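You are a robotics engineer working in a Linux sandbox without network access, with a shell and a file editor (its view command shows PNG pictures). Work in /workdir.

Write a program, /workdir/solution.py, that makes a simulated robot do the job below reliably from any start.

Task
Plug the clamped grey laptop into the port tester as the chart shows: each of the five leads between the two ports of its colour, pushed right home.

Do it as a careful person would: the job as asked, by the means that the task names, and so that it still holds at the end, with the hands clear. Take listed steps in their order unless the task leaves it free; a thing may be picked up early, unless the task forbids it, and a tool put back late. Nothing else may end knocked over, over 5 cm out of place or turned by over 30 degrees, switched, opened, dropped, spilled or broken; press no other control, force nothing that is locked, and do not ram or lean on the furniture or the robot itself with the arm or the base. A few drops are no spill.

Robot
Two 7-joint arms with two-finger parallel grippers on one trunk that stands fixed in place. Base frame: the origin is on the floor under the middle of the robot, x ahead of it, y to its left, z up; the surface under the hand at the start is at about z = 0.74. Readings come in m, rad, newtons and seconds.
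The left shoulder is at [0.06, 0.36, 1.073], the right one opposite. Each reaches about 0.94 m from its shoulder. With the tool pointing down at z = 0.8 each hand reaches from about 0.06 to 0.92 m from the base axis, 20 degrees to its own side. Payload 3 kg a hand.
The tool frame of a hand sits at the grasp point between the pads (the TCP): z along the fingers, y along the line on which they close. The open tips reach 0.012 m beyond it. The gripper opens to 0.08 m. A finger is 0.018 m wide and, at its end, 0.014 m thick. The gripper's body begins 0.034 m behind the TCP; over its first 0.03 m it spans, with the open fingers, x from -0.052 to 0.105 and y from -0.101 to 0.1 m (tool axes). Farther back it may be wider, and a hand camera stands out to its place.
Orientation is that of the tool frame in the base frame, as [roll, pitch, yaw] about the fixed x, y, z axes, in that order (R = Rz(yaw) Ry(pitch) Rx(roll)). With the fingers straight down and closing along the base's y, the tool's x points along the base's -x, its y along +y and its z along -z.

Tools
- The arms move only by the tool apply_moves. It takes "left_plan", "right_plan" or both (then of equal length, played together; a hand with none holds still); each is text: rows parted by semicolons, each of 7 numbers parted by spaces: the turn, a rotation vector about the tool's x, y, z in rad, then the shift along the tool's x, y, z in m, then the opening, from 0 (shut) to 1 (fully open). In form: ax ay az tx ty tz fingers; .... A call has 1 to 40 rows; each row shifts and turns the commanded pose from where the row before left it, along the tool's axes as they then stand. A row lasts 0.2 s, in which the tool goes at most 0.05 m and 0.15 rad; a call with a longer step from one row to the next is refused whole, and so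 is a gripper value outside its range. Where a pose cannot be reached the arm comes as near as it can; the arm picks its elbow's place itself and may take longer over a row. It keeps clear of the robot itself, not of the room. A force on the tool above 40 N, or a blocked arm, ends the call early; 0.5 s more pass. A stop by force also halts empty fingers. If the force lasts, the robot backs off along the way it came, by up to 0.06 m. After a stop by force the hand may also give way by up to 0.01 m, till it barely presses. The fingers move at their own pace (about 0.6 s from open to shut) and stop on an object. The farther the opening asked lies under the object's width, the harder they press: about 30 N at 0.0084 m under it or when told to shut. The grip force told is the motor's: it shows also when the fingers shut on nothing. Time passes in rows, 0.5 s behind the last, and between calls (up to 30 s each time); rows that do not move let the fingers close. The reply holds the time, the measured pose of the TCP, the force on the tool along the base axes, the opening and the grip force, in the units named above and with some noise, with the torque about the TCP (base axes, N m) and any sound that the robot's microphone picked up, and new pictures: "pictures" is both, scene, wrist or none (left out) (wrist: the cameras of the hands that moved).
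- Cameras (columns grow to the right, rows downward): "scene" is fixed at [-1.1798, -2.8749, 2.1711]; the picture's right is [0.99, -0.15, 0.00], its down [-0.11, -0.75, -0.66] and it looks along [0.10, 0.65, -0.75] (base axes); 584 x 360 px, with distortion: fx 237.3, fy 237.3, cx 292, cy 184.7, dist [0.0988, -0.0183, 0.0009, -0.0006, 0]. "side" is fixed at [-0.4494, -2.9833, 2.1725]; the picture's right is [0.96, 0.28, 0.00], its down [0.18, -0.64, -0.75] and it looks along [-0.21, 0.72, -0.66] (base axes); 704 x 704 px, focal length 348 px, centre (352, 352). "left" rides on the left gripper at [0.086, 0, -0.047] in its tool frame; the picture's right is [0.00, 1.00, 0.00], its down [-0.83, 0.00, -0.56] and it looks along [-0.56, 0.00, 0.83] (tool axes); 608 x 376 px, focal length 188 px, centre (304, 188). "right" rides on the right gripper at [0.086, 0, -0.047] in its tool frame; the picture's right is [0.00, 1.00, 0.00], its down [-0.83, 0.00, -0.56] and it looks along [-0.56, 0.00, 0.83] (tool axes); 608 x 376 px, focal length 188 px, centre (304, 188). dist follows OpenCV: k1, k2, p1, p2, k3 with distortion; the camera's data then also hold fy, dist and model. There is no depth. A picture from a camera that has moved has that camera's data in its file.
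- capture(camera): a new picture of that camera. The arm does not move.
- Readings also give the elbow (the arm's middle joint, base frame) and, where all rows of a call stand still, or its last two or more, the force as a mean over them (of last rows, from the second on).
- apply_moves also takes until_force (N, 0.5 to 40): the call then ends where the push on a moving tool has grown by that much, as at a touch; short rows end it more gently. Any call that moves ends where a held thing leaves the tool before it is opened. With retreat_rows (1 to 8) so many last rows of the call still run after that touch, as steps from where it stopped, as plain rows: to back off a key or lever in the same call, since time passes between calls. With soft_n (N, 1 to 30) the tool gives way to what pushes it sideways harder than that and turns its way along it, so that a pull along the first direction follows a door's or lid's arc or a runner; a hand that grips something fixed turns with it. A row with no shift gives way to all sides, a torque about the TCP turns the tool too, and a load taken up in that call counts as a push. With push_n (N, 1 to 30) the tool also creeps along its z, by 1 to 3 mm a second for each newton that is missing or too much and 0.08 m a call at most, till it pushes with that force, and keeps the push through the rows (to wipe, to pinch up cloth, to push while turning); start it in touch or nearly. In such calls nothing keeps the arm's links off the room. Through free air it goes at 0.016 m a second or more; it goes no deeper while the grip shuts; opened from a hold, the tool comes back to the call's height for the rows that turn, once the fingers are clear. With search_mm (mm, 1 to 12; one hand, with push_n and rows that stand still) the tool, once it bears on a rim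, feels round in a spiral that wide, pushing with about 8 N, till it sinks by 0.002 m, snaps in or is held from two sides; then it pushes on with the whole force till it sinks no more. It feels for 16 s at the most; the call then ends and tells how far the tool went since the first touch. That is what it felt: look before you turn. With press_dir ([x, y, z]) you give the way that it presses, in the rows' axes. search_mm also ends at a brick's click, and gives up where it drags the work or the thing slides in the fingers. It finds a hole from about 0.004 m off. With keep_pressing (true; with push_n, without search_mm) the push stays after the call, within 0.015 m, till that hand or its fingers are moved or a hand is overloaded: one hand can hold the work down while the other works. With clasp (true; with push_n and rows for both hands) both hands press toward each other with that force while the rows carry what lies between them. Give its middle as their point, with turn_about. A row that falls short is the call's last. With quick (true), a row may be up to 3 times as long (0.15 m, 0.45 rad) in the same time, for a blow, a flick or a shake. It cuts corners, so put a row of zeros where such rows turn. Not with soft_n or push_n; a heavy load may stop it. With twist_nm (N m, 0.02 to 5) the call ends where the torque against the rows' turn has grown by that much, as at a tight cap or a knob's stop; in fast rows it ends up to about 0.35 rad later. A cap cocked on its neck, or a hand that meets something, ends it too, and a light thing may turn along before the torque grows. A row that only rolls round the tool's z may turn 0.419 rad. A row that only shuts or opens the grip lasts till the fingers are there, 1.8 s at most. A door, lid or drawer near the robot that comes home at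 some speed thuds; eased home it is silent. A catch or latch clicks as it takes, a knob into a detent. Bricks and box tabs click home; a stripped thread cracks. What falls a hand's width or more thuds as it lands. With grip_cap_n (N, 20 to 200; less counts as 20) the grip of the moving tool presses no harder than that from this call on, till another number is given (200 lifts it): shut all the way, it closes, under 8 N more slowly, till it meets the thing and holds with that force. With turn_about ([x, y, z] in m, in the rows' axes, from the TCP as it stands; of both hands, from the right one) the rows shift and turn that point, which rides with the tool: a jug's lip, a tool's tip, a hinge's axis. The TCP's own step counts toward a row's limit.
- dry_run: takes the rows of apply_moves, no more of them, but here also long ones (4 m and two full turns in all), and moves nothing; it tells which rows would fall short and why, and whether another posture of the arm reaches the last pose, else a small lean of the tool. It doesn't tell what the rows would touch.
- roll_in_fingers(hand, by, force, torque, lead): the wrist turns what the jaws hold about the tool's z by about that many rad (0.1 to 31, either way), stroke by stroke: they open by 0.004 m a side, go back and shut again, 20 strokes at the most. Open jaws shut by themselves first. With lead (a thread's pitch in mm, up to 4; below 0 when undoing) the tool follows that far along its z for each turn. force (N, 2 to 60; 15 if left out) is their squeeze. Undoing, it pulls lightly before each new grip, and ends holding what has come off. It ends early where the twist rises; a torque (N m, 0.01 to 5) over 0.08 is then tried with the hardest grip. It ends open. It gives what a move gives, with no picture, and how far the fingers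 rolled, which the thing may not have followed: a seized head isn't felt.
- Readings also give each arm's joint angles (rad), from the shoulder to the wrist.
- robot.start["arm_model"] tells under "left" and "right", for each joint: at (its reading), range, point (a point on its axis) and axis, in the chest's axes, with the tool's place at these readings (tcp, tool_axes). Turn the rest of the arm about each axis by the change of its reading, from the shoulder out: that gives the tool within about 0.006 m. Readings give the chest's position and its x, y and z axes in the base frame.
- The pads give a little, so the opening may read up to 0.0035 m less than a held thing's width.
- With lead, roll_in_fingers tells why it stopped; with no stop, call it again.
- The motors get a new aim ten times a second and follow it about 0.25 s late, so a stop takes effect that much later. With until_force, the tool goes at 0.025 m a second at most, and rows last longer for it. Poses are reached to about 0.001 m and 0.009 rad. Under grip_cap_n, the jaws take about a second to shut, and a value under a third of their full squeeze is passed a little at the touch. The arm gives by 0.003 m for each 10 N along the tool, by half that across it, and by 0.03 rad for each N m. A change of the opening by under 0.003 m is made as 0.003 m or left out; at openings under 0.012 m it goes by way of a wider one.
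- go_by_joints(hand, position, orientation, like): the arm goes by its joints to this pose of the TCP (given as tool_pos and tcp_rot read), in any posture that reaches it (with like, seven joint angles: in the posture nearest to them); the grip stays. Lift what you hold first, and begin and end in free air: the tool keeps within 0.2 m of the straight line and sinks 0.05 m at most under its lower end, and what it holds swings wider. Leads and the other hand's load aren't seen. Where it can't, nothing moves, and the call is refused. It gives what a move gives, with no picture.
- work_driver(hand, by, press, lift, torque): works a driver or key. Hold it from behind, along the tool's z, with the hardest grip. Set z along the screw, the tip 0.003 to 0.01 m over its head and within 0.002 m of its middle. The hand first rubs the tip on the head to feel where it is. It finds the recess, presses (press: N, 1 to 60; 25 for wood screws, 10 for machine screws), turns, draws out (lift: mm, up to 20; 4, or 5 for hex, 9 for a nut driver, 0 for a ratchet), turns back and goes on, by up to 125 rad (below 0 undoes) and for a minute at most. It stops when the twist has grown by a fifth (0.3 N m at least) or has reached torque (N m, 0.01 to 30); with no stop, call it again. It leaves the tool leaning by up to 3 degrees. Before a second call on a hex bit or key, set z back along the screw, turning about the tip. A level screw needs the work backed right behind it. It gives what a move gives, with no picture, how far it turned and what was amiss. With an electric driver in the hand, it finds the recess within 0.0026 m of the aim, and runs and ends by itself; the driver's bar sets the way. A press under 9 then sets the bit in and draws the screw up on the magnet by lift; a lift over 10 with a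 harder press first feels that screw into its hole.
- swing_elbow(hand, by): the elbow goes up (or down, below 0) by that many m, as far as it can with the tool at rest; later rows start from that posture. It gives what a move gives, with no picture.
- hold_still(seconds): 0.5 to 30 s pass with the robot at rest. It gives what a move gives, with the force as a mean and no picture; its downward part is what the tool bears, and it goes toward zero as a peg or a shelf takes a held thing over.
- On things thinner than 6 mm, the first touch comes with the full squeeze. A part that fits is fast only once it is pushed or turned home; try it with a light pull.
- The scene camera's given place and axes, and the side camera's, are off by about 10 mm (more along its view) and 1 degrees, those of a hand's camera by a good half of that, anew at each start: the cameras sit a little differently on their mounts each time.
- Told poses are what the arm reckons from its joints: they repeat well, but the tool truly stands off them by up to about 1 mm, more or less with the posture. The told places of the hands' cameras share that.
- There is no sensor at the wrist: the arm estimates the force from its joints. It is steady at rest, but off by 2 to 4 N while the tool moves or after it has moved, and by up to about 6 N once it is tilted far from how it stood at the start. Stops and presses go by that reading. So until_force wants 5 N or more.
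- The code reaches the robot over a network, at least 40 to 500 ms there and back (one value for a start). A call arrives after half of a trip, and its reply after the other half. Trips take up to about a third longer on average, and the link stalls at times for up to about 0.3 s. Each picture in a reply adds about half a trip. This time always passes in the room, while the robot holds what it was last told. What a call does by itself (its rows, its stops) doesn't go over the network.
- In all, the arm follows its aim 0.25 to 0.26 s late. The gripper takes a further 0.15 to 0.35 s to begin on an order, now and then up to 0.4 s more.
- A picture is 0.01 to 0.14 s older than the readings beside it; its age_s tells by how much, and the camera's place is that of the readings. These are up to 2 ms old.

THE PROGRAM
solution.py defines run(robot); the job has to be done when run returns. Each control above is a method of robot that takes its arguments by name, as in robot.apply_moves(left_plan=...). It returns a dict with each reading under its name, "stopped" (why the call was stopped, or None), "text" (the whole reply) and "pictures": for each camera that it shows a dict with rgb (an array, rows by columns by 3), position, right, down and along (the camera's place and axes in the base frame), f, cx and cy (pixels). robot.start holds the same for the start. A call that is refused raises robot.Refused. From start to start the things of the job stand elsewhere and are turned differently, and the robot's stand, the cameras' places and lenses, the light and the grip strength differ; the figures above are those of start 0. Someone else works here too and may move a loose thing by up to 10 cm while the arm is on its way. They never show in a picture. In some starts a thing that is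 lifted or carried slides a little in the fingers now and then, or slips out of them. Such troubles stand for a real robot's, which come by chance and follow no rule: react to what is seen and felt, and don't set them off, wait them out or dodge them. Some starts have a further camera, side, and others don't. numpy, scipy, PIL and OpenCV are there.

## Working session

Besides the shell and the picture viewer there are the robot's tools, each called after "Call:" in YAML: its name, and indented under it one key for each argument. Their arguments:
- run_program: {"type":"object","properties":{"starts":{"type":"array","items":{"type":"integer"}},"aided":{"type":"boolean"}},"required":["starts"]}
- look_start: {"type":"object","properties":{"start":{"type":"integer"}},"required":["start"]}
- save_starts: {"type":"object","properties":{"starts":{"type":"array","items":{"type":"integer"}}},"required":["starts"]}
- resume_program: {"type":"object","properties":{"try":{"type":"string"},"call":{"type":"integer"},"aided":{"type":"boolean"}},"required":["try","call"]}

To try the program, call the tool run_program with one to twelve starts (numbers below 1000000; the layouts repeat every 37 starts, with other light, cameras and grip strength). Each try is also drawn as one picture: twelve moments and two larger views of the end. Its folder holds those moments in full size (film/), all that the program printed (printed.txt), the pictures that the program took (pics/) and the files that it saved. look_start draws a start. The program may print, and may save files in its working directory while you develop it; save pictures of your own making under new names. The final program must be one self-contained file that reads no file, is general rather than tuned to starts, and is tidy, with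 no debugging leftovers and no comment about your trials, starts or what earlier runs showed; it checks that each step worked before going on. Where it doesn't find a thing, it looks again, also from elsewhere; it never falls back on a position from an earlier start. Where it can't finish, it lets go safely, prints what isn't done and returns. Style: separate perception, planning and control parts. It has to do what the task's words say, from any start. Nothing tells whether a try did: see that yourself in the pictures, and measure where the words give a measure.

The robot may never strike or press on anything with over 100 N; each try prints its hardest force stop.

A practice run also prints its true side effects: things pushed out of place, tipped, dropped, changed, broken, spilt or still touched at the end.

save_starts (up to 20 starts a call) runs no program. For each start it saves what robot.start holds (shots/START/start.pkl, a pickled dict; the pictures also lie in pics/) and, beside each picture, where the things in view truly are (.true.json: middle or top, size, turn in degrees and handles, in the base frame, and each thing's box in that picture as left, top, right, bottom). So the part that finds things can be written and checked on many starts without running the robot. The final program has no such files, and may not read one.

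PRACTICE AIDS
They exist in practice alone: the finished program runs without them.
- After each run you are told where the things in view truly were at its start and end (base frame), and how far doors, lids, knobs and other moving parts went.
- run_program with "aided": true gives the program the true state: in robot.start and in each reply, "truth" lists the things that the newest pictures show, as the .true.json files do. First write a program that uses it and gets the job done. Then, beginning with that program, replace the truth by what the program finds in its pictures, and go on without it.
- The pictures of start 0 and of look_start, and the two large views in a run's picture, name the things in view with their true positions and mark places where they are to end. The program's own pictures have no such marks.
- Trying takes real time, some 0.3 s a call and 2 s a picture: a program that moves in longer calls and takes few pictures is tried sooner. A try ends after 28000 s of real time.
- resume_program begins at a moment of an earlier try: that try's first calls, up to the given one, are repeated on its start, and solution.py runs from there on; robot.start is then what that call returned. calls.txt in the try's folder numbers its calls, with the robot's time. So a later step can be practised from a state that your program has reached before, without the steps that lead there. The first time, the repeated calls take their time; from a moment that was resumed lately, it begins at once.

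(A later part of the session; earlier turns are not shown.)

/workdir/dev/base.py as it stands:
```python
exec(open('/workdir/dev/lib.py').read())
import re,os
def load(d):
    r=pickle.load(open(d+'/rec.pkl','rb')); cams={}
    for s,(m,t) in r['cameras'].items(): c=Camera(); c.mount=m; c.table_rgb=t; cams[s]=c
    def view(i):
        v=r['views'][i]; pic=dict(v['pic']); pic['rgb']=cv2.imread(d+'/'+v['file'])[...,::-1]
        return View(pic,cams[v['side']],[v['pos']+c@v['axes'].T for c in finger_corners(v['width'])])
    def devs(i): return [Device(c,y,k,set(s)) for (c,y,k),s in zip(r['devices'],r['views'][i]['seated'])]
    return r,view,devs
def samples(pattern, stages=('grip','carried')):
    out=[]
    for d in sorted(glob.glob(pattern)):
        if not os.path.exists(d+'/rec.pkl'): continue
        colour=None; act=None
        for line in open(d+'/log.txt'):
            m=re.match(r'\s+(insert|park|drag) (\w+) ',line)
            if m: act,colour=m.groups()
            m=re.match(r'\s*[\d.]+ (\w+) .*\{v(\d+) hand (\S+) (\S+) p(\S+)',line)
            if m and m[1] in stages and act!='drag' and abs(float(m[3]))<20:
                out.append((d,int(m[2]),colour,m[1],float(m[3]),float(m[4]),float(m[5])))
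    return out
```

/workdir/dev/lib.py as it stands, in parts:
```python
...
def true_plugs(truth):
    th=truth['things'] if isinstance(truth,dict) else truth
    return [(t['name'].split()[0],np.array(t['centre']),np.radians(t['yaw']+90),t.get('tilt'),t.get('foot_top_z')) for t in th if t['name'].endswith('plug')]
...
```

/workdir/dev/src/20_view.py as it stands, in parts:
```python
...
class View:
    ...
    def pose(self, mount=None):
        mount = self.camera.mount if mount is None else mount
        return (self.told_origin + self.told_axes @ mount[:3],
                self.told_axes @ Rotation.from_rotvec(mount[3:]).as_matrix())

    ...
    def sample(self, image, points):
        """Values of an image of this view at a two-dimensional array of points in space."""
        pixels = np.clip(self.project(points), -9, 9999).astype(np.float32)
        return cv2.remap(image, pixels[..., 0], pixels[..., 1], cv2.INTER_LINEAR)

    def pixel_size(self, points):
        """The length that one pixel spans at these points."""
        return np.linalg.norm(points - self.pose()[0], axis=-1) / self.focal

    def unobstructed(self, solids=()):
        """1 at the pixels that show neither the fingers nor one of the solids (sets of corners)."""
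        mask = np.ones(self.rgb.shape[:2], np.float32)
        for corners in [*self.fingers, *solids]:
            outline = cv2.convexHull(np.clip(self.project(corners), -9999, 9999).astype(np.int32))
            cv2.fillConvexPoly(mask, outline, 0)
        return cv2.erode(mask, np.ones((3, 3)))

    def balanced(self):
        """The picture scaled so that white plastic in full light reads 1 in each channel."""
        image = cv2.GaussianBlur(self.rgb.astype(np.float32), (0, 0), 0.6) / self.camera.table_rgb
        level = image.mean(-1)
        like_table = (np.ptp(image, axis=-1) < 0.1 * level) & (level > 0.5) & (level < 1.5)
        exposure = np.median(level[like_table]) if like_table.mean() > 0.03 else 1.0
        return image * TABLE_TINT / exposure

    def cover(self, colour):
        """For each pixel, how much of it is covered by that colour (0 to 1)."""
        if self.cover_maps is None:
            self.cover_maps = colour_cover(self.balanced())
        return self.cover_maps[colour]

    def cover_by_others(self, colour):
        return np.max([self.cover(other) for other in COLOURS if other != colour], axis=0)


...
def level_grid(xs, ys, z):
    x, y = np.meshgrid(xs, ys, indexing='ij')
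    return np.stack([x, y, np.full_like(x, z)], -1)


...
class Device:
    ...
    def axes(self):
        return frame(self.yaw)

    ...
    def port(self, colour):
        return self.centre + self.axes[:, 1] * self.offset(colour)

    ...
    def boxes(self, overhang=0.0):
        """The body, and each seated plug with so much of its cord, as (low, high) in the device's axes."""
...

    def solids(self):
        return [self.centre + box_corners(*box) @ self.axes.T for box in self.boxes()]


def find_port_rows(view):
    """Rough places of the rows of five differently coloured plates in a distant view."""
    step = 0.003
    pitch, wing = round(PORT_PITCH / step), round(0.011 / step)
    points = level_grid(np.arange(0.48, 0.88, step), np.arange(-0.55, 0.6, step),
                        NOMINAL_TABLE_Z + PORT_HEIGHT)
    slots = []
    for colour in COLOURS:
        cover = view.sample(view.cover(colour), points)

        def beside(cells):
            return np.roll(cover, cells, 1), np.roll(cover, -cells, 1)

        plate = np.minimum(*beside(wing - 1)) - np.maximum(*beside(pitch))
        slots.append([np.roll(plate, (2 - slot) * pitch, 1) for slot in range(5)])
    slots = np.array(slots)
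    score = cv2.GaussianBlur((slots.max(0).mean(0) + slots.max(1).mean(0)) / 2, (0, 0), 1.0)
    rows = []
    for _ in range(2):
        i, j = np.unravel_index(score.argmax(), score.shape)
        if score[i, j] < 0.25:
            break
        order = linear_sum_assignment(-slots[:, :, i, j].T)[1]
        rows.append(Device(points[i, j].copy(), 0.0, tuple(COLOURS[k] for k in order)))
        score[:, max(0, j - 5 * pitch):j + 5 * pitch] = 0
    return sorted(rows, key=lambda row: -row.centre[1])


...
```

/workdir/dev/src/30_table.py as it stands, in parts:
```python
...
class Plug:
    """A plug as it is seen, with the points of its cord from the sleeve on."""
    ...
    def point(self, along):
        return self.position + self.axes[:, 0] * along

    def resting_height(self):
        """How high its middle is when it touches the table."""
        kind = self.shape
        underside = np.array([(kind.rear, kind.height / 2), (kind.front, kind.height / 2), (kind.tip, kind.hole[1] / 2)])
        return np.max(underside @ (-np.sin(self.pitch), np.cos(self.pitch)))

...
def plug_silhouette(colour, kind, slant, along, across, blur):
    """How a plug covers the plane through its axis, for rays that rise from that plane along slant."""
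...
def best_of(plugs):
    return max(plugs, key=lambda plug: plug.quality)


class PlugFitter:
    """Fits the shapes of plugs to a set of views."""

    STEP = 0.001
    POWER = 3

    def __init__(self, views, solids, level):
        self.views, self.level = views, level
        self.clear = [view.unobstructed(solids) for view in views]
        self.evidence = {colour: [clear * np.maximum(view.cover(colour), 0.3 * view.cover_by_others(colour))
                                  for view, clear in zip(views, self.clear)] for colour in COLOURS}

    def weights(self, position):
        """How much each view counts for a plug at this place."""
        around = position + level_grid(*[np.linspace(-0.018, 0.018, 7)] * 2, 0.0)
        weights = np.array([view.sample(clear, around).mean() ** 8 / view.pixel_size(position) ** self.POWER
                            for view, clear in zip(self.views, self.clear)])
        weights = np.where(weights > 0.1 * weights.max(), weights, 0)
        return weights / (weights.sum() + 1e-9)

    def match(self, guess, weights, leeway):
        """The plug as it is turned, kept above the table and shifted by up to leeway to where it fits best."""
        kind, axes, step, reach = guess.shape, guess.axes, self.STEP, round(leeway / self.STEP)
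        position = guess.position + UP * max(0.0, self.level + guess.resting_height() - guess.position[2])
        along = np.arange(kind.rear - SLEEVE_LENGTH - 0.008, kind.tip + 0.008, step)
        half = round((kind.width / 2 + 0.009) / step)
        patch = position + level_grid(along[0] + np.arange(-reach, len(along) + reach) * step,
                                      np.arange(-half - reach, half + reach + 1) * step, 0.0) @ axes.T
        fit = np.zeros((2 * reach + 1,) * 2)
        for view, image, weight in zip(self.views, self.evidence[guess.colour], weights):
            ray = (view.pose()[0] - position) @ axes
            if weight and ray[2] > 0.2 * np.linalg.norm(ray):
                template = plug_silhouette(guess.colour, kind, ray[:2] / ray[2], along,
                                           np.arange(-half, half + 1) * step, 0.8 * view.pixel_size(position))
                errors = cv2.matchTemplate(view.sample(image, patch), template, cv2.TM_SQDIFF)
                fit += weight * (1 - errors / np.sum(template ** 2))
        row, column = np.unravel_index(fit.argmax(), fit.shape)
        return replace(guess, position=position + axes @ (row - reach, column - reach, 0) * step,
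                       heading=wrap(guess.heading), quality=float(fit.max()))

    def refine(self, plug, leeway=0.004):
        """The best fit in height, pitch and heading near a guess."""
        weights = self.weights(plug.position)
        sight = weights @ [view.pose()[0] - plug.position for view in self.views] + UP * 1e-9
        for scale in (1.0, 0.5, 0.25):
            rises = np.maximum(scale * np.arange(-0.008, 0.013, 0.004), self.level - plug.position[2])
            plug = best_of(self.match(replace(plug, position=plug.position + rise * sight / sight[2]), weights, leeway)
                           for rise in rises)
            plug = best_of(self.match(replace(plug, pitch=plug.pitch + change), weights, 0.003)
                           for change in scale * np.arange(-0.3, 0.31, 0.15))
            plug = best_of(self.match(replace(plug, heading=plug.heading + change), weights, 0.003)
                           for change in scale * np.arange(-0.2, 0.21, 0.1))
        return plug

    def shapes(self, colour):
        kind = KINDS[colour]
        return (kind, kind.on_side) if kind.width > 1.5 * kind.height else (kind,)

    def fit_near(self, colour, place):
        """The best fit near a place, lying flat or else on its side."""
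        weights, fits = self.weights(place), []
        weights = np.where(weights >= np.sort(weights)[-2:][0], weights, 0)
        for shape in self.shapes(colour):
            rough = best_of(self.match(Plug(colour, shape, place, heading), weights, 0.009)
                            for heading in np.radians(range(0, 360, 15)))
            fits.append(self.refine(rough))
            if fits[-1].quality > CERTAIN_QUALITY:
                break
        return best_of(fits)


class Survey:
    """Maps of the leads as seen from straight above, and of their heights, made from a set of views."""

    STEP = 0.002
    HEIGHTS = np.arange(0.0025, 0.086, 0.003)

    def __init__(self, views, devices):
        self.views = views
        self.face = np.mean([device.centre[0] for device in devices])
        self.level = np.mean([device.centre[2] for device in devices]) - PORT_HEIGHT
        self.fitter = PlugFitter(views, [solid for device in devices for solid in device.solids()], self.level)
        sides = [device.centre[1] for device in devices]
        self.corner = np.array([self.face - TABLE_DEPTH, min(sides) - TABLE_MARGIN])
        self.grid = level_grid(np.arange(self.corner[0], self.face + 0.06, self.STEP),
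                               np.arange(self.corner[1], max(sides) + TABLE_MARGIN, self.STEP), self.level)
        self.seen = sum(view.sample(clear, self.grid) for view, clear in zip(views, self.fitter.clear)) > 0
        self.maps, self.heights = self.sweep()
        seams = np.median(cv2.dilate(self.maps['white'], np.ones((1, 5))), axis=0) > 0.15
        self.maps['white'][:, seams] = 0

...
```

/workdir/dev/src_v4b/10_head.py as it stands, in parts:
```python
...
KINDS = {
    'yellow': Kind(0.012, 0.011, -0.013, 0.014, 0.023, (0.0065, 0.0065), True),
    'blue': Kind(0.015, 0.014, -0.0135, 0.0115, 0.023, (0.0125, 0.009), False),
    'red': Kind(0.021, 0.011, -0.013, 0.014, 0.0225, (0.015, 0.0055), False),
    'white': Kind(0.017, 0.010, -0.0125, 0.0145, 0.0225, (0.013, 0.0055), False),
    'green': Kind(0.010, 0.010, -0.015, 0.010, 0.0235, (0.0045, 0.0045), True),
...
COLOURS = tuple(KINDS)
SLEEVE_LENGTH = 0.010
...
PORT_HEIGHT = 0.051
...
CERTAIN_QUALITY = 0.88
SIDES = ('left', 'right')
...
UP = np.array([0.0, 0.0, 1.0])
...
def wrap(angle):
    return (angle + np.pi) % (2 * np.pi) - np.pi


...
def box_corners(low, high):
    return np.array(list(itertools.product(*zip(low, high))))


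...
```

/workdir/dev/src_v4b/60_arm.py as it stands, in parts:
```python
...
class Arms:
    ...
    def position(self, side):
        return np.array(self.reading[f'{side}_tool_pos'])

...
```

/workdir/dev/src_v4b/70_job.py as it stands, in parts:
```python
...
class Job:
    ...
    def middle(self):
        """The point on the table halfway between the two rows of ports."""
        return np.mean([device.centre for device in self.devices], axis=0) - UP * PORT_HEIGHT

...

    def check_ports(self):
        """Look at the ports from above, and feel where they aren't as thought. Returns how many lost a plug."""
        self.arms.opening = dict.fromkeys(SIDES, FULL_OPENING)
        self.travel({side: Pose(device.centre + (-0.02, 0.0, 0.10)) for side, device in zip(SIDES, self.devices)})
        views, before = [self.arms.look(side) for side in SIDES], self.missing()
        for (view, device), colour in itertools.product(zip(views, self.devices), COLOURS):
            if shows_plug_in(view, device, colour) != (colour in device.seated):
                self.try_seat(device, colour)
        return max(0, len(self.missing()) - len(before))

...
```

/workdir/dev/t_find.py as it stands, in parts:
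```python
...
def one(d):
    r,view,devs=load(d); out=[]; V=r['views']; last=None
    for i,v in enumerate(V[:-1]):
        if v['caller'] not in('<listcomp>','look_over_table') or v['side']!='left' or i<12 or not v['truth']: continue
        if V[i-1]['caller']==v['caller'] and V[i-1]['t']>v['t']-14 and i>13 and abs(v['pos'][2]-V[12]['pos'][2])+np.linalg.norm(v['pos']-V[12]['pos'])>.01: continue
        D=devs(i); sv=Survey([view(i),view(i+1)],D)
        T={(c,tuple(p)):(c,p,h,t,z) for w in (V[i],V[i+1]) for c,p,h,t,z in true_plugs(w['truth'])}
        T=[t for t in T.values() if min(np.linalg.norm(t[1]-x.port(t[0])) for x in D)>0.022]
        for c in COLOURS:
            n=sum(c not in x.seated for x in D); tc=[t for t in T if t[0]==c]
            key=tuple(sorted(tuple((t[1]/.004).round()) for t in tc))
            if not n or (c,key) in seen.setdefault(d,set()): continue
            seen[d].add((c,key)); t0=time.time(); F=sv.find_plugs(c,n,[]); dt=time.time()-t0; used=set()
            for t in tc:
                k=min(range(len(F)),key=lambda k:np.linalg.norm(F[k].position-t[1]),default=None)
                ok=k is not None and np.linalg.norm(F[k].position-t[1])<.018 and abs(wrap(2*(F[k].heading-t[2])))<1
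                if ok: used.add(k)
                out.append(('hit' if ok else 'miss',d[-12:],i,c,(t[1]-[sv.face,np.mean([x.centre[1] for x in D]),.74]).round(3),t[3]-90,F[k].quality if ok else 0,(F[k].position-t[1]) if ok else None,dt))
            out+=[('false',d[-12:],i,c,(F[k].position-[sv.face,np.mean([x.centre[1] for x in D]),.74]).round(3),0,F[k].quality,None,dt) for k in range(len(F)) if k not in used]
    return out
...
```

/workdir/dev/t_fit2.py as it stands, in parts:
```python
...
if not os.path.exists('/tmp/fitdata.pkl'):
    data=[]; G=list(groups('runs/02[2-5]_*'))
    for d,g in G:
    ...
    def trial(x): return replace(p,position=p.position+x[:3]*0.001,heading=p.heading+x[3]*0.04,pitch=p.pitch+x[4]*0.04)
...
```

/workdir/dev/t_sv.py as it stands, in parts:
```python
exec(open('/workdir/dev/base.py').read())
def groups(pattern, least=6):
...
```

```bash
cd /workdir; export OMP_NUM_THREADS=1 OPENBLAS_NUM_THREADS=1; (python3 dev/t_fit2.py CONTACT=2 > /tmp/a1; python3 dev/t_fit2.py CONTACT=2 FRONT=-0.006 > /tmp/a2 ) & (python3 dev/t_fit2.py CONTACT=2 EXT=0.016 > /tmp/a3; python3 dev/t_fit2.py CONTACT=2 CLOSE=False > /tmp/a4); wait; cat /tmp/a1 /tmp/a2 /tmp/a3 /tmp/a4 | cut -c1-100
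```

```text
['CONTACT=2'] 111 0.20250137217409975
yellow 15 pitch err 0.3+-0.8 pos [-0.5  0.6  0.8] [0.9 1.2 0.6]
blue 14 pitch err -0.9+-1.6 pos [-0.4  0.1  0.2] [0.9 0.9 0.6]
red 30 pitch err -0.3+-2.2 pos [0.4 0.6 0.3] [1.  1.  0.9]
white 33 pitch err -2.6+-4.7 pos [-0.6 -1.   1.1] [1.  1.1 1.1]
green 19 pitch err 0.3+-2.6 pos [-0.2  0.   0.5] [0.6 1.1 0.6]
023_start10 232 red -5.0 7.0 0.9 -13.4 0.7 -0.2 1.2 -15.0
023_start10 303 white -11.0 8.0 0.9 -18.2 -1.6 -2.1 0.4 -8.6
023_start10 347 white -19.0 9.0 0.9 -28.0 -1.9 -2.4 2.8 -19.3
023_start10 356 white -19.0 9.0 0.8 -27.4 -1.8 -2.3 2.3 -4.3
023_start10 375 white -18.0 9.0 0.9 -26.6 -1.4 -1.7 2.0 -12.9
023_start19 64 green 1.0 6.0 0.8 10.3 -1.0 -2.2 1.4 25.8
023_start4 172 white -9.0 7.0 0.9 -23.8 -0.7 0.7 4.4 -17.2
025_start0 218 white 0.0 5.0 0.9 -11.9 -0.6 -0.6 2.8 8.6
025_start16 98 white 0.0 5.0 0.7 -11.2 0.5 0.0 1.5 -4.3
['CONTACT=2', 'FRONT=-0.006'] 111 0.18851535384719437
yellow 15 pitch err 0.2+-0.7 pos [-0.5  0.8  0.7] [1.1 1.3 0.6]
blue 14 pitch err -0.8+-1.5 pos [-0.4  0.1  0.3] [0.8 0.9 0.6]
red 30 pitch err -0.7+-2.3 pos [0.4 0.4 0.3] [1.1 0.9 1. ]
white 33 pitch err -0.2+-2.9 pos [-0.5 -0.7  1. ] [1.2 1.  0.8]
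green 19 pitch err 0.2+-2.6 pos [-0.2  0.   0.5] [0.6 1.1 0.5]
023_start10 232 red -5.0 7.0 0.9 -14.6 0.6 -0.2 1.5 -15.0
023_start19 64 green 1.0 6.0 0.8 10.3 -1.0 -2.2 1.4 25.8
023_start4 172 white -9.0 7.0 0.9 -16.9 0.0 -0.5 3.0 -17.2
024_start26 130 red 0.0 9.0 0.9 -6.7 1.3 1.5 0.1 -4.3
025_start16 98 white 0.0 5.0 0.7 -6.4 1.8 0.3 1.5 -4.3
['CONTACT=2', 'EXT=0.016'] 111 0.2207232359293345
yellow 15 pitch err 0.4+-0.5 pos [-0.5  0.6  0.8] [1.  1.2 0.6]
blue 14 pitch err -0.6+-1.4 pos [-0.4  0.1  0.2] [0.8 1.  0.6]
red 30 pitch err 0.0+-2.2 pos [0.4 0.6 0.3] [1.  1.1 0.9]
white 33 pitch err -1.6+-3.5 pos [-0.6 -0.9  0.9] [1.  1.  0.9]
green 19 pitch err 1.0+-4.0 pos [-0.2 -0.   0.5] [0.6 1.2 0.8]
023_start10 232 red -5.0 7.0 0.9 -13.2 0.7 -0.3 1.2 -15.0
023_start10 347 white -19.0 9.0 0.9 -25.1 -1.7 -2.3 1.7 -19.3
023_start19 64 green 1.0 6.0 0.8 18.6 -0.9 -3.3 3.2 25.8
023_start4 172 white -9.0 7.0 0.9 -21.6 -0.7 0.6 3.6 -17.2
025_start0 218 white 0.0 5.0 0.9 -7.7 -0.7 -0.4 1.8 8.6
025_start16 98 white 0.0 5.0 0.7 -8.7 -0.0 0.0 1.4 -4.3
['CONTACT=2', 'CLOSE=False'] 111 0.1629050551234065
yellow 15 pitch err 0.2+-0.6 pos [-0.6  0.6  0.7] [0.8 1.1 0.6]
blue 14 pitch err -0.6+-1.4 pos [-0.5  0.2  0.3] [1.  1.  0.6]
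red 30 pitch err 0.2+-1.9 pos [0.3 0.6 0.4] [1.  1.  0.9]
white 33 pitch err -1.0+-4.4 pos [-0.6 -1.1  1.2] [1.1 1.2 1.2]
green 19 pitch err 0.9+-3.6 pos [-0.3 -0.1  0.6] [0.7 1.2 0.7]
023_start10 232 red -5.0 7.0 0.9 -11.8 0.4 -0.7 1.3 -15.0
023_start10 347 white -19.0 9.0 0.9 -25.2 -1.9 -3.0 2.1 -19.3
023_start19 64 green 1.0 6.0 0.8 16.6 -1.1 -2.6 3.0 25.8
023_start4 172 white -9.0 7.0 0.9 -18.8 -1.0 0.6 3.2 -17.2
025_start0 218 white 0.0 5.0 0.9 -17.3 -0.4 -0.4 4.7 8.6
025_start16 98 white 0.0 5.0 0.7 -7.5 0.3 0.2 1.4 -4.3
```

```bash
cd /workdir; export OMP_NUM_THREADS=1 OPENBLAS_NUM_THREADS=1; (python3 dev/t_fit2.py CONTACT=2 FRONT=-0.006 SIG=0.00001 > /tmp/a1; python3 dev/t_fit2.py CONTACT=2 FRONT=-0.006 EXT=0.012 POW=3 > /tmp/a2 ) & (python3 dev/t_fit2.py CONTACT=1 FRONT=-0.006 EXT=0.012 > /tmp/a3; python3 dev/t_fit2.py CONTACT=2 FRONT=-0.009 EXT=0.012 > /tmp/a4); wait; cat /tmp/a1 /tmp/a2 /tmp/a3 /tmp/a4 | cut -c1-100 | grep -v _start
```

```text
['CONTACT=2', 'FRONT=-0.006', 'SIG=0.00001'] 111 0.16315952507225243
yellow 15 pitch err 0.1+-0.7 pos [-0.4  0.7  0.5] [1.  1.2 0.7]
blue 14 pitch err -0.6+-1.7 pos [-0.4  0.1  0.4] [0.7 0.9 0.7]
red 30 pitch err -0.7+-2.3 pos [0.5 0.4 0.1] [0.9 0.8 1.1]
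white 33 pitch err -0.5+-3.1 pos [-0.5 -0.8  1.3] [1.1 1.  0.8]
green 19 pitch err -0.3+-2.9 pos [-0.2 -0.   0.4] [0.6 1.2 0.8]
['CONTACT=2', 'FRONT=-0.006', 'EXT=0.012', 'POW=3'] 111 0.20122576404262232
yellow 15 pitch err 0.3+-0.5 pos [-0.5  0.8  0.8] [1.1 1.2 0.6]
blue 14 pitch err -1.0+-1.6 pos [-0.4  0.1  0.3] [0.8 0.9 0.6]
red 30 pitch err -0.6+-2.3 pos [0.4 0.4 0.3] [1.1 0.9 1. ]
white 33 pitch err -0.4+-2.8 pos [-0.5 -0.6  1. ] [1.2 1.  0.8]
green 19 pitch err 0.4+-4.0 pos [-0.2  0.   0.6] [0.7 1.2 0.7]
['CONTACT=1', 'FRONT=-0.006', 'EXT=0.012'] 111 0.18162013818551828
yellow 15 pitch err 0.1+-0.5 pos [-0.4  0.8  0.5] [1.1 1.2 0.7]
blue 14 pitch err -1.0+-1.6 pos [-0.3  0.  -0. ] [0.8 0.9 0.7]
red 30 pitch err -0.7+-2.4 pos [ 0.5  0.5 -0.1] [1.1 0.9 1. ]
white 33 pitch err -0.3+-2.9 pos [-0.5 -0.6  0.6] [1.3 1.  0.8]
green 19 pitch err 0.5+-3.3 pos [-0.3 -0.1 -0. ] [0.7 1.1 0.7]
['CONTACT=2', 'FRONT=-0.009', 'EXT=0.012'] 111 0.18547696251052995
yellow 15 pitch err 0.6+-0.6 pos [-0.7  1.3  0.9] [1.3 1.5 0.6]
blue 14 pitch err -0.1+-1.3 pos [-0.4  0.1  0.5] [0.9 1.  0.6]
red 30 pitch err 0.2+-2.1 pos [0.4 0.4 0.5] [1.2 1.  1. ]
white 33 pitch err 1.8+-2.4 pos [-0.5 -0.3  1.2] [1.6 1.3 0.9]
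green 19 pitch err 0.5+-3.4 pos [-0.2  0.1  0.5] [0.7 1.2 0.7]
```

```bash
cd /workdir; python3 - <<'E'
p='/workdir/dev/src/30_table.py'; s=open(p).read()
a=s.index('class PlugFitter:'); b=s.index('class Survey:')
s=s[:a]+'''class PlugFitter:
    """Fits the shapes of plugs to a set of views, leaving out what lies in or behind the solids."""

    STEP = 0.001

    def __init__(self, views, solids, middle):
        self.views, self.level = views, middle[2]
        self.clear = [view.unobstructed(solids) * view.looks_before(middle + (0.08, 0, 0)) for view in views]
        self.known = {colour: [clear * (1 - view.cover_by_others(colour)) for view, clear in zip(views, self.clear)]
                      for colour in COLOURS}
        self.evidence = {colour: [clear * np.maximum(view.cover(colour), 0.3 * view.cover_by_others(colour))
                                  for view, clear in zip(views, self.clear)] for colour in COLOURS}

    def weights(self, position):
        """How much each view counts for a plug at this place."""
        around = position + level_grid(*[np.linspace(-0.018, 0.018, 7)] * 2, 0.0)
        weights = np.array([view.sample(clear, around).mean() ** 8 * (0.001 / view.pixel_size(position)) ** 3
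                            for view, clear in zip(self.views, self.clear)])
        return np.where(weights > 0.1 * weights.max(), weights, 0)

    def templates(self, plug, along, across, weights):
        """For each view that counts: its number, and the look of the plug in it."""
        for index in np.flatnonzero(weights):
            view = self.views[index]
            ray = (view.pose()[0] - plug.position) @ plug.axes
            if ray[2] > 0.2 * np.linalg.norm(ray):
                yield index, plug_silhouette(plug.colour, plug.shape, ray[:2] / ray[2], along, across,
                                             0.8 * view.pixel_size(plug.position))

    def match(self, guess, weights, leeway):
        """The plug as it is turned, shifted by up to leeway to where it fits best."""
        kind, step, reach = guess.shape, self.STEP, round(leeway / self.STEP)
        along = np.arange(kind.rear - SLEEVE_LENGTH - 0.008, kind.tip + 0.008, step)
        half = round((kind.width / 2 + 0.009) / step)
        patch = guess.position + level_grid(along[0] + np.arange(-reach, len(along) + reach) * step,
                                            np.arange(-half - reach, half + reach + 1) * step, 0.0) @ guess.axes.T
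        fit = np.zeros((2 * reach + 1,) * 2)
        for index, template in self.templates(guess, along, np.arange(-half, half + 1) * step, weights):
            seen = self.views[index].sample(self.evidence[guess.colour][index], patch)
            misfit = cv2.matchTemplate(seen, template, cv2.TM_SQDIFF) / np.sum(template ** 2)
            fit += weights[index] / weights.sum() * (1 - misfit)
        row, column = np.unravel_index(fit.argmax(), fit.shape)
        return replace(guess, position=guess.position + guess.axes @ (row - reach, column - reach, 0) * step,
                       quality=float(fit.max()))

    def refine(self, plug, freedom=(1, 1, 1, 1, 1)):
        """The plug with its place, heading and pitch fitted by least squares, as far as they are free."""
        kind, weights = plug.shape, self.weights(plug.position)
        along = np.arange(kind.rear - SLEEVE_LENGTH - 0.008, kind.front + 0.003, self.STEP)
        across = np.linspace(-1, 1, 2 * round(kind.width / 2 / self.STEP) + 15) * (kind.width / 2 + 0.007)
        patch = level_grid(along, across, 0.0)
        steps = np.diag([0.0004, 0.0004, 0.0004, 0.016, 0.016])[np.flatnonzero(freedom)]

        def misfit(trial):
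            points = trial.position + patch @ trial.axes.T
            errors = [scale * (self.views[index].sample(self.views[index].cover(plug.colour), points) - template)
                      for index, template, scale in looks]
            gap = trial.position[2] - self.level - trial.resting_height()
            return np.concatenate([*map(np.ravel, errors), [np.clip(gap, -0.01, 0.003) * 1500]])

        for _ in range(6):
            looks = [(index, template, np.sqrt(weights[index]) * self.views[index].sample(
                self.known[plug.colour][index], plug.position + patch @ plug.axes.T))
                for index, template in self.templates(plug, along, across, weights)]
            errors = misfit(plug)
            slopes = np.array([misfit(plug.changed(step)) - misfit(plug.changed(-step)) for step in steps]) / 2
            trusted = slopes / np.r_[np.hypot(1, errors[:-1] / 0.3), 1]
            change = np.linalg.solve(trusted @ slopes.T + 0.01 * np.eye(len(steps)), -trusted @ errors)
            plug = plug.changed(np.clip(1.3 * change, -5, 5) @ steps)
        return replace(plug, quality=self.match(plug, weights, 0.001).quality)

    def fit_near(self, colour, place):
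        """The best fit near a place, lying flat or else on its side."""
        kind, weights, fits = KINDS[colour], self.weights(place), []
        nearest = weights * (weights >= min(np.sort(weights)[-3:]))
        sight = self.views[weights.argmax()].pose()[0] - place
        for shape in (kind, kind.on_side) if kind.width > 1.5 * kind.height else (kind,):
            lowest = self.level + shape.height / 2 - place[2]
            guesses = [Plug(colour, shape, place + UP * rise, heading) for heading in np.radians(range(-180, 180, 15))
                       for rise in ((lowest, 0.0) if lowest < -0.005 else (lowest,))]
            rough = best_of(self.match(guess, nearest, 0.009) for guess in guesses)
            rough = best_of(self.match(rough.changed([*rise * sight / sight[2], 0, 0]), weights, 0.003)
                            for rise in (0.0, 0.004, 0.008))
            fits.append(best_of([rough, self.refine(rough)]))
            if fits[-1].quality > CERTAIN_QUALITY:
                break
        return best_of(fits)


'''+s[b:]
s=s.replace('''    def resting_height(self):''','''    def changed(self, change):
        """The plug after a change of its place, heading and pitch."""
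        return replace(self, position=self.position + change[:3], heading=wrap(self.heading + change[3]),
                       pitch=self.pitch + change[4])

    def resting_height(self):''')
s=s.replace('''        self.face = np.mean([device.centre[0] for device in devices])
        self.level = np.mean([device.centre[2] for device in devices]) - PORT_HEIGHT
        self.fitter = PlugFitter(views, [solid for device in devices for solid in device.solids()], self.level)
''','''        self.face, _, self.level = middle_of(devices)
        self.fitter = PlugFitter(views, solids_of(devices), middle_of(devices))
''')
open(p,'w').write(s)
p='/workdir/dev/src/20_view.py'; s=open(p).read()
s=s.replace('''    def balanced(self):''','''    def looks_before(self, point):
        """1 at the pixels that show the level of a point nearer to the robot than that point."""
        (origin, axes), (rows, columns) = self.pose(), np.indices(self.rgb.shape[:2])
        rays = np.dstack([columns - self.centre[0], rows - self.centre[1], np.full(rows.shape, self.focal)]) @ axes.T
        return np.float32(rays[..., 0] * (point[2] - origin[2]) > rays[..., 2] * (point[0] - origin[0]))

    def balanced(self):''')
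s=s.replace('''def find_port_rows(view):''','''def middle_of(devices):
    """The point on the table halfway between the rows of ports."""
    return np.mean([device.centre for device in devices], axis=0) - UP * PORT_HEIGHT


def solids_of(devices):
    """The corners of all that stands fixed."""
    return [device.centre + box_corners(*box) @ device.axes.T for device in devices for box in device.boxes()]


def find_port_rows(view):''')
s=s.replace('''
    def solids(self):
        return [self.centre + box_corners(*box) @ self.axes.T for box in self.boxes()]
''','')
open(p,'w').write(s)
E
cat > dev/t_seat.py <<'E'
exec(open('/workdir/dev/base.py').read())
rows=[]; crops=[]
for d in sorted(glob.glob('runs/02[2-5]_*')):
    if not os.path.exists(d+'/rec.pkl'): continue
    r,view,devs=load(d); V=r['views']
    I=[i for i,v in enumerate(V) if v['caller'] in('check_ports','<listcomp>') and v['width']>0.07]
    for i in I[-2:]:
        D=devs(i); dev=D[SIDES.index(V[i]['side'])]; v=view(i); F=PlugFitter([v],[],middle_of(D)+(1,0,0))
        for c in dev.seated:
            k=KINDS[c]; home=Plug(c,k,dev.port(c)-dev.axes[:,0]*k.front,dev.yaw)
            T=[q for q in true_plugs(V[i]['truth']) if q[0]==c and np.linalg.norm(q[1]-home.position)<0.015]
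            if not T: continue
            p=F.refine(home,(1,1,0,0,0))
            rows.append((d[5:],i,c,V[i]['side'],(home.position-p.position)[0]*1000,(home.position-T[0][1])[0]*1000,p.quality))
A=np.array([r[4:] for r in rows]); print(len(A))
for s in SIDES:
  for c in COLOURS:
    m=np.array([r[2]==c and r[3]==s for r in rows]); print(s,c,m.sum(),'meas %.2f+-%.2f true %.2f+-%.2f'%(A[m,0].mean(),A[m,0].std(),A[m,1].mean(),A[m,1].std()),'diff sd %.2f'%(A[m,0]-A[m,1]).std(),'q %.2f min %.2f'%(A[m,2].mean(),A[m,2].min()))
for r in rows:
    if r[4]>1.2 or r[5]>1.5: print(r[:4],np.round(r[4:],2))
E
python3 dev/t_seat.py
```

```text
381
left yellow 39 meas 1.92+-1.30 true -0.92+-1.02 diff sd 1.98 q 0.56 min 0.44
left blue 39 meas 0.17+-0.52 true -0.77+-0.90 diff sd 0.88 q 0.62 min 0.56
left red 38 meas -1.24+-0.48 true -0.40+-0.58 diff sd 0.76 q 0.77 min 0.64
left white 38 meas -2.32+-0.94 true -0.92+-1.01 diff sd 0.98 q 0.76 min 0.70
left green 38 meas 0.46+-0.39 true -0.54+-0.83 diff sd 0.88 q 0.50 min 0.45
right yellow 38 meas 3.36+-0.82 true -0.55+-1.21 diff sd 1.72 q 0.25 min -0.10
right blue 37 meas 0.10+-0.65 true -0.68+-0.97 diff sd 1.08 q 0.53 min 0.43
right red 38 meas -1.69+-0.62 true -0.11+-1.04 diff sd 0.97 q 0.80 min 0.70
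right white 37 meas -1.93+-0.65 true -0.76+-0.74 diff sd 1.01 q 0.87 min 0.76
right green 39 meas 3.50+-0.79 true -0.21+-0.76 diff sd 1.20 q 0.13 min 0.02
('022_start1', 87, 'yellow', 'left') [ 2.66 -1.3   0.57]
('022_start1', 88, 'yellow', 'right') [ 4.29 -2.39  0.18]
('022_start1', 88, 'green', 'right') [ 4.1  -1.14  0.06]
('022_start12', 456, 'yellow', 'left') [ 2.21 -3.88  0.45]
('022_start12', 457, 'yellow', 'right') [ 3.9  -0.75  0.24]
('022_start12', 457, 'green', 'right') [ 3.54 -0.72  0.15]
('022_start13', 194, 'yellow', 'left') [ 1.67 -0.68  0.57]
('022_start13', 195, 'yellow', 'right') [ 3.43 -0.68  0.25]
('022_start13', 195, 'green', 'right') [3.04 0.32 0.17]
('022_start16', 96, 'yellow', 'right') [3.47 0.45 0.33]
('022_start16', 96, 'green', 'right') [2.96 0.45 0.14]
('022_start18', 97, 'yellow', 'left') [ 2.74 -1.04  0.48]
('022_start18', 98, 'yellow', 'right') [ 4.4  -2.33  0.25]
('022_start18', 98, 'green', 'right') [ 4.05 -0.91  0.14]
('022_start21', 86, 'yellow', 'left') [ 2.28 -0.68  0.57]
('022_start21', 87, 'yellow', 'right') [ 4.65 -0.93  0.23]
('022_start21', 87, 'green', 'right') [ 3.22 -1.23  0.05]
('022_start24', 83, 'yellow', 'left') [ 2.8  -1.16  0.54]
('022_start24', 84, 'yellow', 'right') [ 3.14 -0.59  0.3 ]
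('022_start24', 84, 'green', 'right') [3.2  0.9  0.08]
('022_start26', 239, 'blue', 'left') [1.51 3.23 0.6 ]
('022_start26', 240, 'yellow', 'right') [2.77 2.01 0.25]
('022_start26', 240, 'green', 'right') [4.83 0.93 0.12]
('022_start32', 421, 'green', 'right') [ 3.45 -0.7   0.13]
('022_start7', 129, 'yellow', 'left') [ 2.   -1.8   0.56]
('022_start7', 130, 'yellow', 'right') [ 4.42  0.46 -0.1 ]
('022_start7', 130, 'green', 'right') [4.92 0.79 0.1 ]
('022_start7', 130, 'red', 'right') [-1.48  1.96  0.82]
('023_start10', 327, 'blue', 'left') [ 1.48 -0.18  0.59]
('023_start10', 328, 'yellow', 'right') [ 2.57 -0.76  0.31]
('023_start10', 328, 'green', 'right') [3.65 0.19 0.11]
('023_start11', 86, 'yellow', 'left') [ 2.45 -0.68  0.58]
('023_start11', 87, 'yellow', 'right') [ 3.51 -2.24  0.33]
('023_start11', 87, 'green', 'right') [ 3.5  -0.43  0.24]
('023_start14', 116, 'yellow', 'left') [ 3.76 -1.16  0.44]
('023_start14', 117, 'yellow', 'right') [ 3.55 -0.04  0.25]
('023_start14', 117, 'green', 'right') [ 3.5  -0.45  0.06]
('023_start15', 135, 'yellow', 'left') [ 2.06 -2.81  0.6 ]
('023_start15', 136, 'yellow', 'right') [ 1.77 -1.03  0.32]
('023_start15', 136, 'blue', 'right') [ 1.22 -1.59  0.43]
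('023_start15', 136, 'green', 'right') [ 3.99 -0.92  0.1 ]
('023_start17', 112, 'yellow', 'left') [ 2.87 -1.09  0.49]
('023_start17', 113, 'yellow', 'right') [ 2.63 -0.73  0.35]
('023_start17', 113, 'green', 'right') [3.08 0.28 0.13]
('023_start19', 115, 'yellow', 'left') [ 3.28 -1.61  0.51]
('023_start19', 116, 'yellow', 'right') [ 4.37 -0.42  0.24]
('023_start19', 116, 'green', 'right') [ 4.14 -0.57  0.06]
('023_start20', 134, 'yellow', 'left') [3.2  0.13 0.5 ]
('023_start20', 135, 'yellow', 'right') [ 3.9  -0.41  0.26]
('023_start20', 135, 'green', 'right') [1.67 0.69 0.15]
('023_start3', 94, 'yellow', 'left') [ 2.07 -1.15  0.54]
('023_start3', 95, 'yellow', 'right') [ 2.92 -0.72  0.29]
('023_start3', 95, 'green', 'right') [3.3  0.11 0.09]
('023_start4', 422, 'yellow', 'left') [ 1.79 -0.03  0.54]
('023_start4', 423, 'yellow', 'right') [ 3.6  -1.51  0.27]
('023_start4', 423, 'green', 'right') [ 2.97 -1.46  0.18]
('023_start5', 90, 'yellow', 'left') [ 1.45 -0.88  0.6 ]
('023_start5', 91, 'yellow', 'right') [ 3.79 -1.93  0.26]
('023_start5', 91, 'green', 'right') [ 4.41 -0.57  0.1 ]
('023_start8', 85, 'yellow', 'left') [ 3.66 -1.4   0.45]
('023_start8', 86, 'yellow', 'right') [ 3.58 -1.59  0.27]
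('023_start8', 86, 'green', 'right') [ 3.72 -0.8   0.16]
('024_start10', 89, 'yellow', 'left') [ 1.22 -1.16  0.62]
('024_start10', 90, 'yellow', 'right') [2.26 0.27 0.33]
('024_start10', 90, 'green', 'right') [3.67 0.29 0.11]
('024_start12', 474, 'yellow', 'left') [ 2.77 -2.34  0.5 ]
('024_start12', 475, 'yellow', 'right') [3.82 0.21 0.23]
('024_start12', 475, 'green', 'right') [3.85 0.44 0.15]
('024_start13', 155, 'yellow', 'right') [ 3.35 -0.83  0.24]
('024_start13', 155, 'green', 'right') [3.36 0.61 0.16]
('024_start14', 130, 'yellow', 'left') [ 3.98 -0.2   0.45]
('024_start14', 131, 'yellow', 'right') [ 3.65 -0.24  0.25]
('024_start14', 131, 'green', 'right') [ 3.33 -0.39  0.15]
('024_start18', 135, 'yellow', 'left') [ 3.93 -2.74  0.46]
('024_start18', 136, 'yellow', 'right') [ 4.36 -1.97  0.26]
('024_start18', 136, 'green', 'right') [ 4.46 -0.81  0.15]
('024_start19', 77, 'yellow', 'left') [ 2.35 -0.28  0.55]
('024_start19', 78, 'yellow', 'right') [ 3.98 -1.14  0.26]
('024_start19', 78, 'green', 'right') [ 4.02 -0.12  0.06]
('024_start21', 126, 'yellow', 'right') [ 1.99 -1.39  0.06]
('024_start21', 126, 'green', 'right') [ 3.35 -1.58  0.02]
('024_start26', 228, 'yellow', 'right') [3.86 0.2  0.24]
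('024_start26', 228, 'green', 'right') [3.53 0.93 0.17]
('024_start32', 243, 'yellow', 'left') [ 2.38 -1.36  0.57]
('024_start32', 244, 'yellow', 'right') [ 3.88 -1.37  0.27]
('024_start32', 244, 'blue', 'right') [2.24 0.44 0.49]
('024_start32', 244, 'green', 'right') [ 3.05 -1.01  0.12]
('024_start4', 226, 'yellow', 'left') [ 3.69 -1.34  0.49]
('024_start4', 227, 'yellow', 'right') [ 2.7  -1.3   0.29]
('024_start4', 227, 'green', 'right') [ 3.28 -1.25  0.15]
('024_start7', 131, 'yellow', 'left') [ 1.22 -1.57  0.59]
('024_start7', 132, 'yellow', 'right') [4.17 0.54 0.14]
('024_start7', 132, 'green', 'right') [3.95 0.94 0.06]
('024_start9', 162, 'green', 'left') [1.31 0.66 0.47]
('024_start9', 163, 'yellow', 'right') [1.58 3.95 0.23]
('024_start9', 163, 'blue', 'right') [0.32 2.04 0.56]
('024_start9', 163, 'green', 'right') [ 3.42 -0.24  0.1 ]
('025_start0', 402, 'yellow', 'right') [ 3.86 -1.89  0.29]
('025_start0', 402, 'green', 'right') [ 4.93 -0.98  0.08]
('025_start1', 159, 'yellow', 'left') [ 2.34 -0.06  0.56]
('025_start1', 160, 'yellow', 'right') [2.38 0.7  0.15]
('025_start1', 160, 'green', 'right') [ 3.66 -1.14  0.1 ]
('025_start16', 165, 'yellow', 'right') [3.27 0.39 0.34]
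('025_start16', 165, 'green', 'right') [2.47 0.44 0.18]
('025_start2', 526, 'green', 'left') [0.78 2.03 0.49]
('025_start2', 526, 'yellow', 'left') [ 1.97 -0.67  0.54]
('025_start2', 526, 'white', 'left') [1.78 4.11 0.7 ]
('025_start2', 527, 'yellow', 'right') [1.54 0.43 0.39]
('025_start2', 527, 'red', 'right') [0.21 3.06 0.72]
('025_start22', 102, 'yellow', 'right') [ 3.89 -0.25  0.26]
('025_start22', 102, 'green', 'right') [ 3.5  -0.09  0.16]
('025_start6', 145, 'yellow', 'left') [ 3.12 -1.09  0.51]
('025_start6', 146, 'yellow', 'right') [ 2.64 -1.03  0.29]
('025_start6', 146, 'green', 'right') [ 3.01 -0.04  0.16]
```

```bash
cd /workdir; python3 - <<'E'
import cv2,numpy as np
ims=[cv2.imread('runs/%s/v%03d.png'%a) for a in (('024_start9',163),('025_start2',526),('024_start19',78))]
cv2.imwrite('view/a.png',np.vstack([cv2.resize(i[::-1,::-1][::-1,::-1][70:230,130:480],None,fx=3,fy=3,interpolation=cv2.INTER_CUBIC) for i in ims]))
E
grep -n "pop\|SNAG\|STOP\|firm\|port " runs/024_start9/log.txt | cut -c1-150 | grep -v "search\|carried" | head -60
```

```text
48: 271.2 SNAG stop 15 (right changed by as mu [3.8 -1.7 -5.4] 0.0142
49: 276.7 SNAG stop 9 (right changed by as muc [5.5 6.6 -2.8] 0.0142
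52: 291.4 STOP travel stopped in row 6 (right hand): the force on the tool passed its limit at 55 N (the readings are from after the stop); the comman
57: 299.4 STOP travel stopped in row 2 (right hand): the force on the tool passed its limit at 60 N (the readings are from after the stop); the comman
60: 303.5 STOP travel stopped in row 2 (right hand): the force on the tool passed its limit at 50 N (the readings are from after the stop); the comman
66: 315.8 STOP travel stopped in row 6 (right hand): the force on the tool passed its limit at 58 N (the readings are from after the stop); the comman
73: 330.8 STOP travel stopped in row 7 (right hand): the force on the tool passed its limit at 57 N (the readings are from after the stop); the comman
78: 341.8 HEARD pop, thud
81: 352.8 done False {'pop': 1} elbow 0.3201
82: 355.8 port yellow 0.0007215
83: 370.1 port blue 1
84: 370.1 port red 0.001238
85: 370.1 port white 0
86: 370.1 port green 3.833e-06
87: 370.1 port yellow 1
88: 370.1 port blue 0.1719
89: 370.1 port red 0.01034
90: 370.1 port white 0.03875
91: 370.1 port green 0
120: 595.7 regrip [-4 -0.1 -1.5] {v76 hand 1 -3 p-2 port -5.0 1.8 0.5 ext1}
121: 599.1 firm [1.2 -0.1 -1.9] SNAP {v77 hand -0 -4 p-1 port -1.0 0.8 -0.5 ext1}
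136: 664.5 STOP travel stopped in row 14 (right hand): the force on the tool passed its limit at 42 N (the readings are from after the stop); the comm
212:1067.5 regrip [-1.1 0.4 1.1] {v141 hand -1 -6 p0 port -5.7 0.5 0.7 ext0}
213:1070.7 firm [3.7 0.4 0.9] SNAP {v142 hand -1 -5 p0 port -0.7 0.5 0.7 ext0}
222:1133.8 regrip [-4.3 -0.2 -1.4] {v149 hand -1 -9 p13 port -8.8 0.8 -5.5 ext10}
223:1136.7 firm [-4.1 -0.2 -1.2] {v150 hand -1 -8 p12 port -8.8 0.8 -4.5 ext9}
224:1146.0 behind [-14.7 -0.2 -3.9] {v151 hand 9 -7 p12 port -8.8 0.8 -5.5 ext9}
225:1148.0 rock [-10.8 0.1 -4] {v152 hand 5 -6 p12 port -8.8 0.8 -4.5 ext9}
226:1150.5 rock [-2.1 -0.3 -3] {v153 hand -1 -5 p5 port -6.8 0.8 -2.5 ext4}
227:1153.4 rock [3.5 -0.2 -2.4] {v154 hand -4 -4 p3 port -3.8 0.8 -1.5 ext2}
228:1156.7 rock [3.9 -0.1 -2.7] {v155 hand -4 -4 p3 port -3.8 0.8 -1.5 ext2}
233:1238.4 regrip [-3.9 -0.4 -1.6] {v160 hand 5 -4 p0 port -2.8 0.8 -0.5 ext0}
234:1241.5 firm [0.9 -0.1 -1.7] SNAP {v161 hand 3 -4 p1 port 0.2 0.8 -0.5 ext1}
236:1248.2 port yellow 1
237:1248.2 port blue 1
238:1248.2 port red 1
239:1248.2 port white 1
240:1248.2 port green 0.9972
241:1248.2 port yellow 1
242:1248.2 port blue 1
243:1248.2 port red 1
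244:1248.2 port white 1
245:1248.2 port green 1
```

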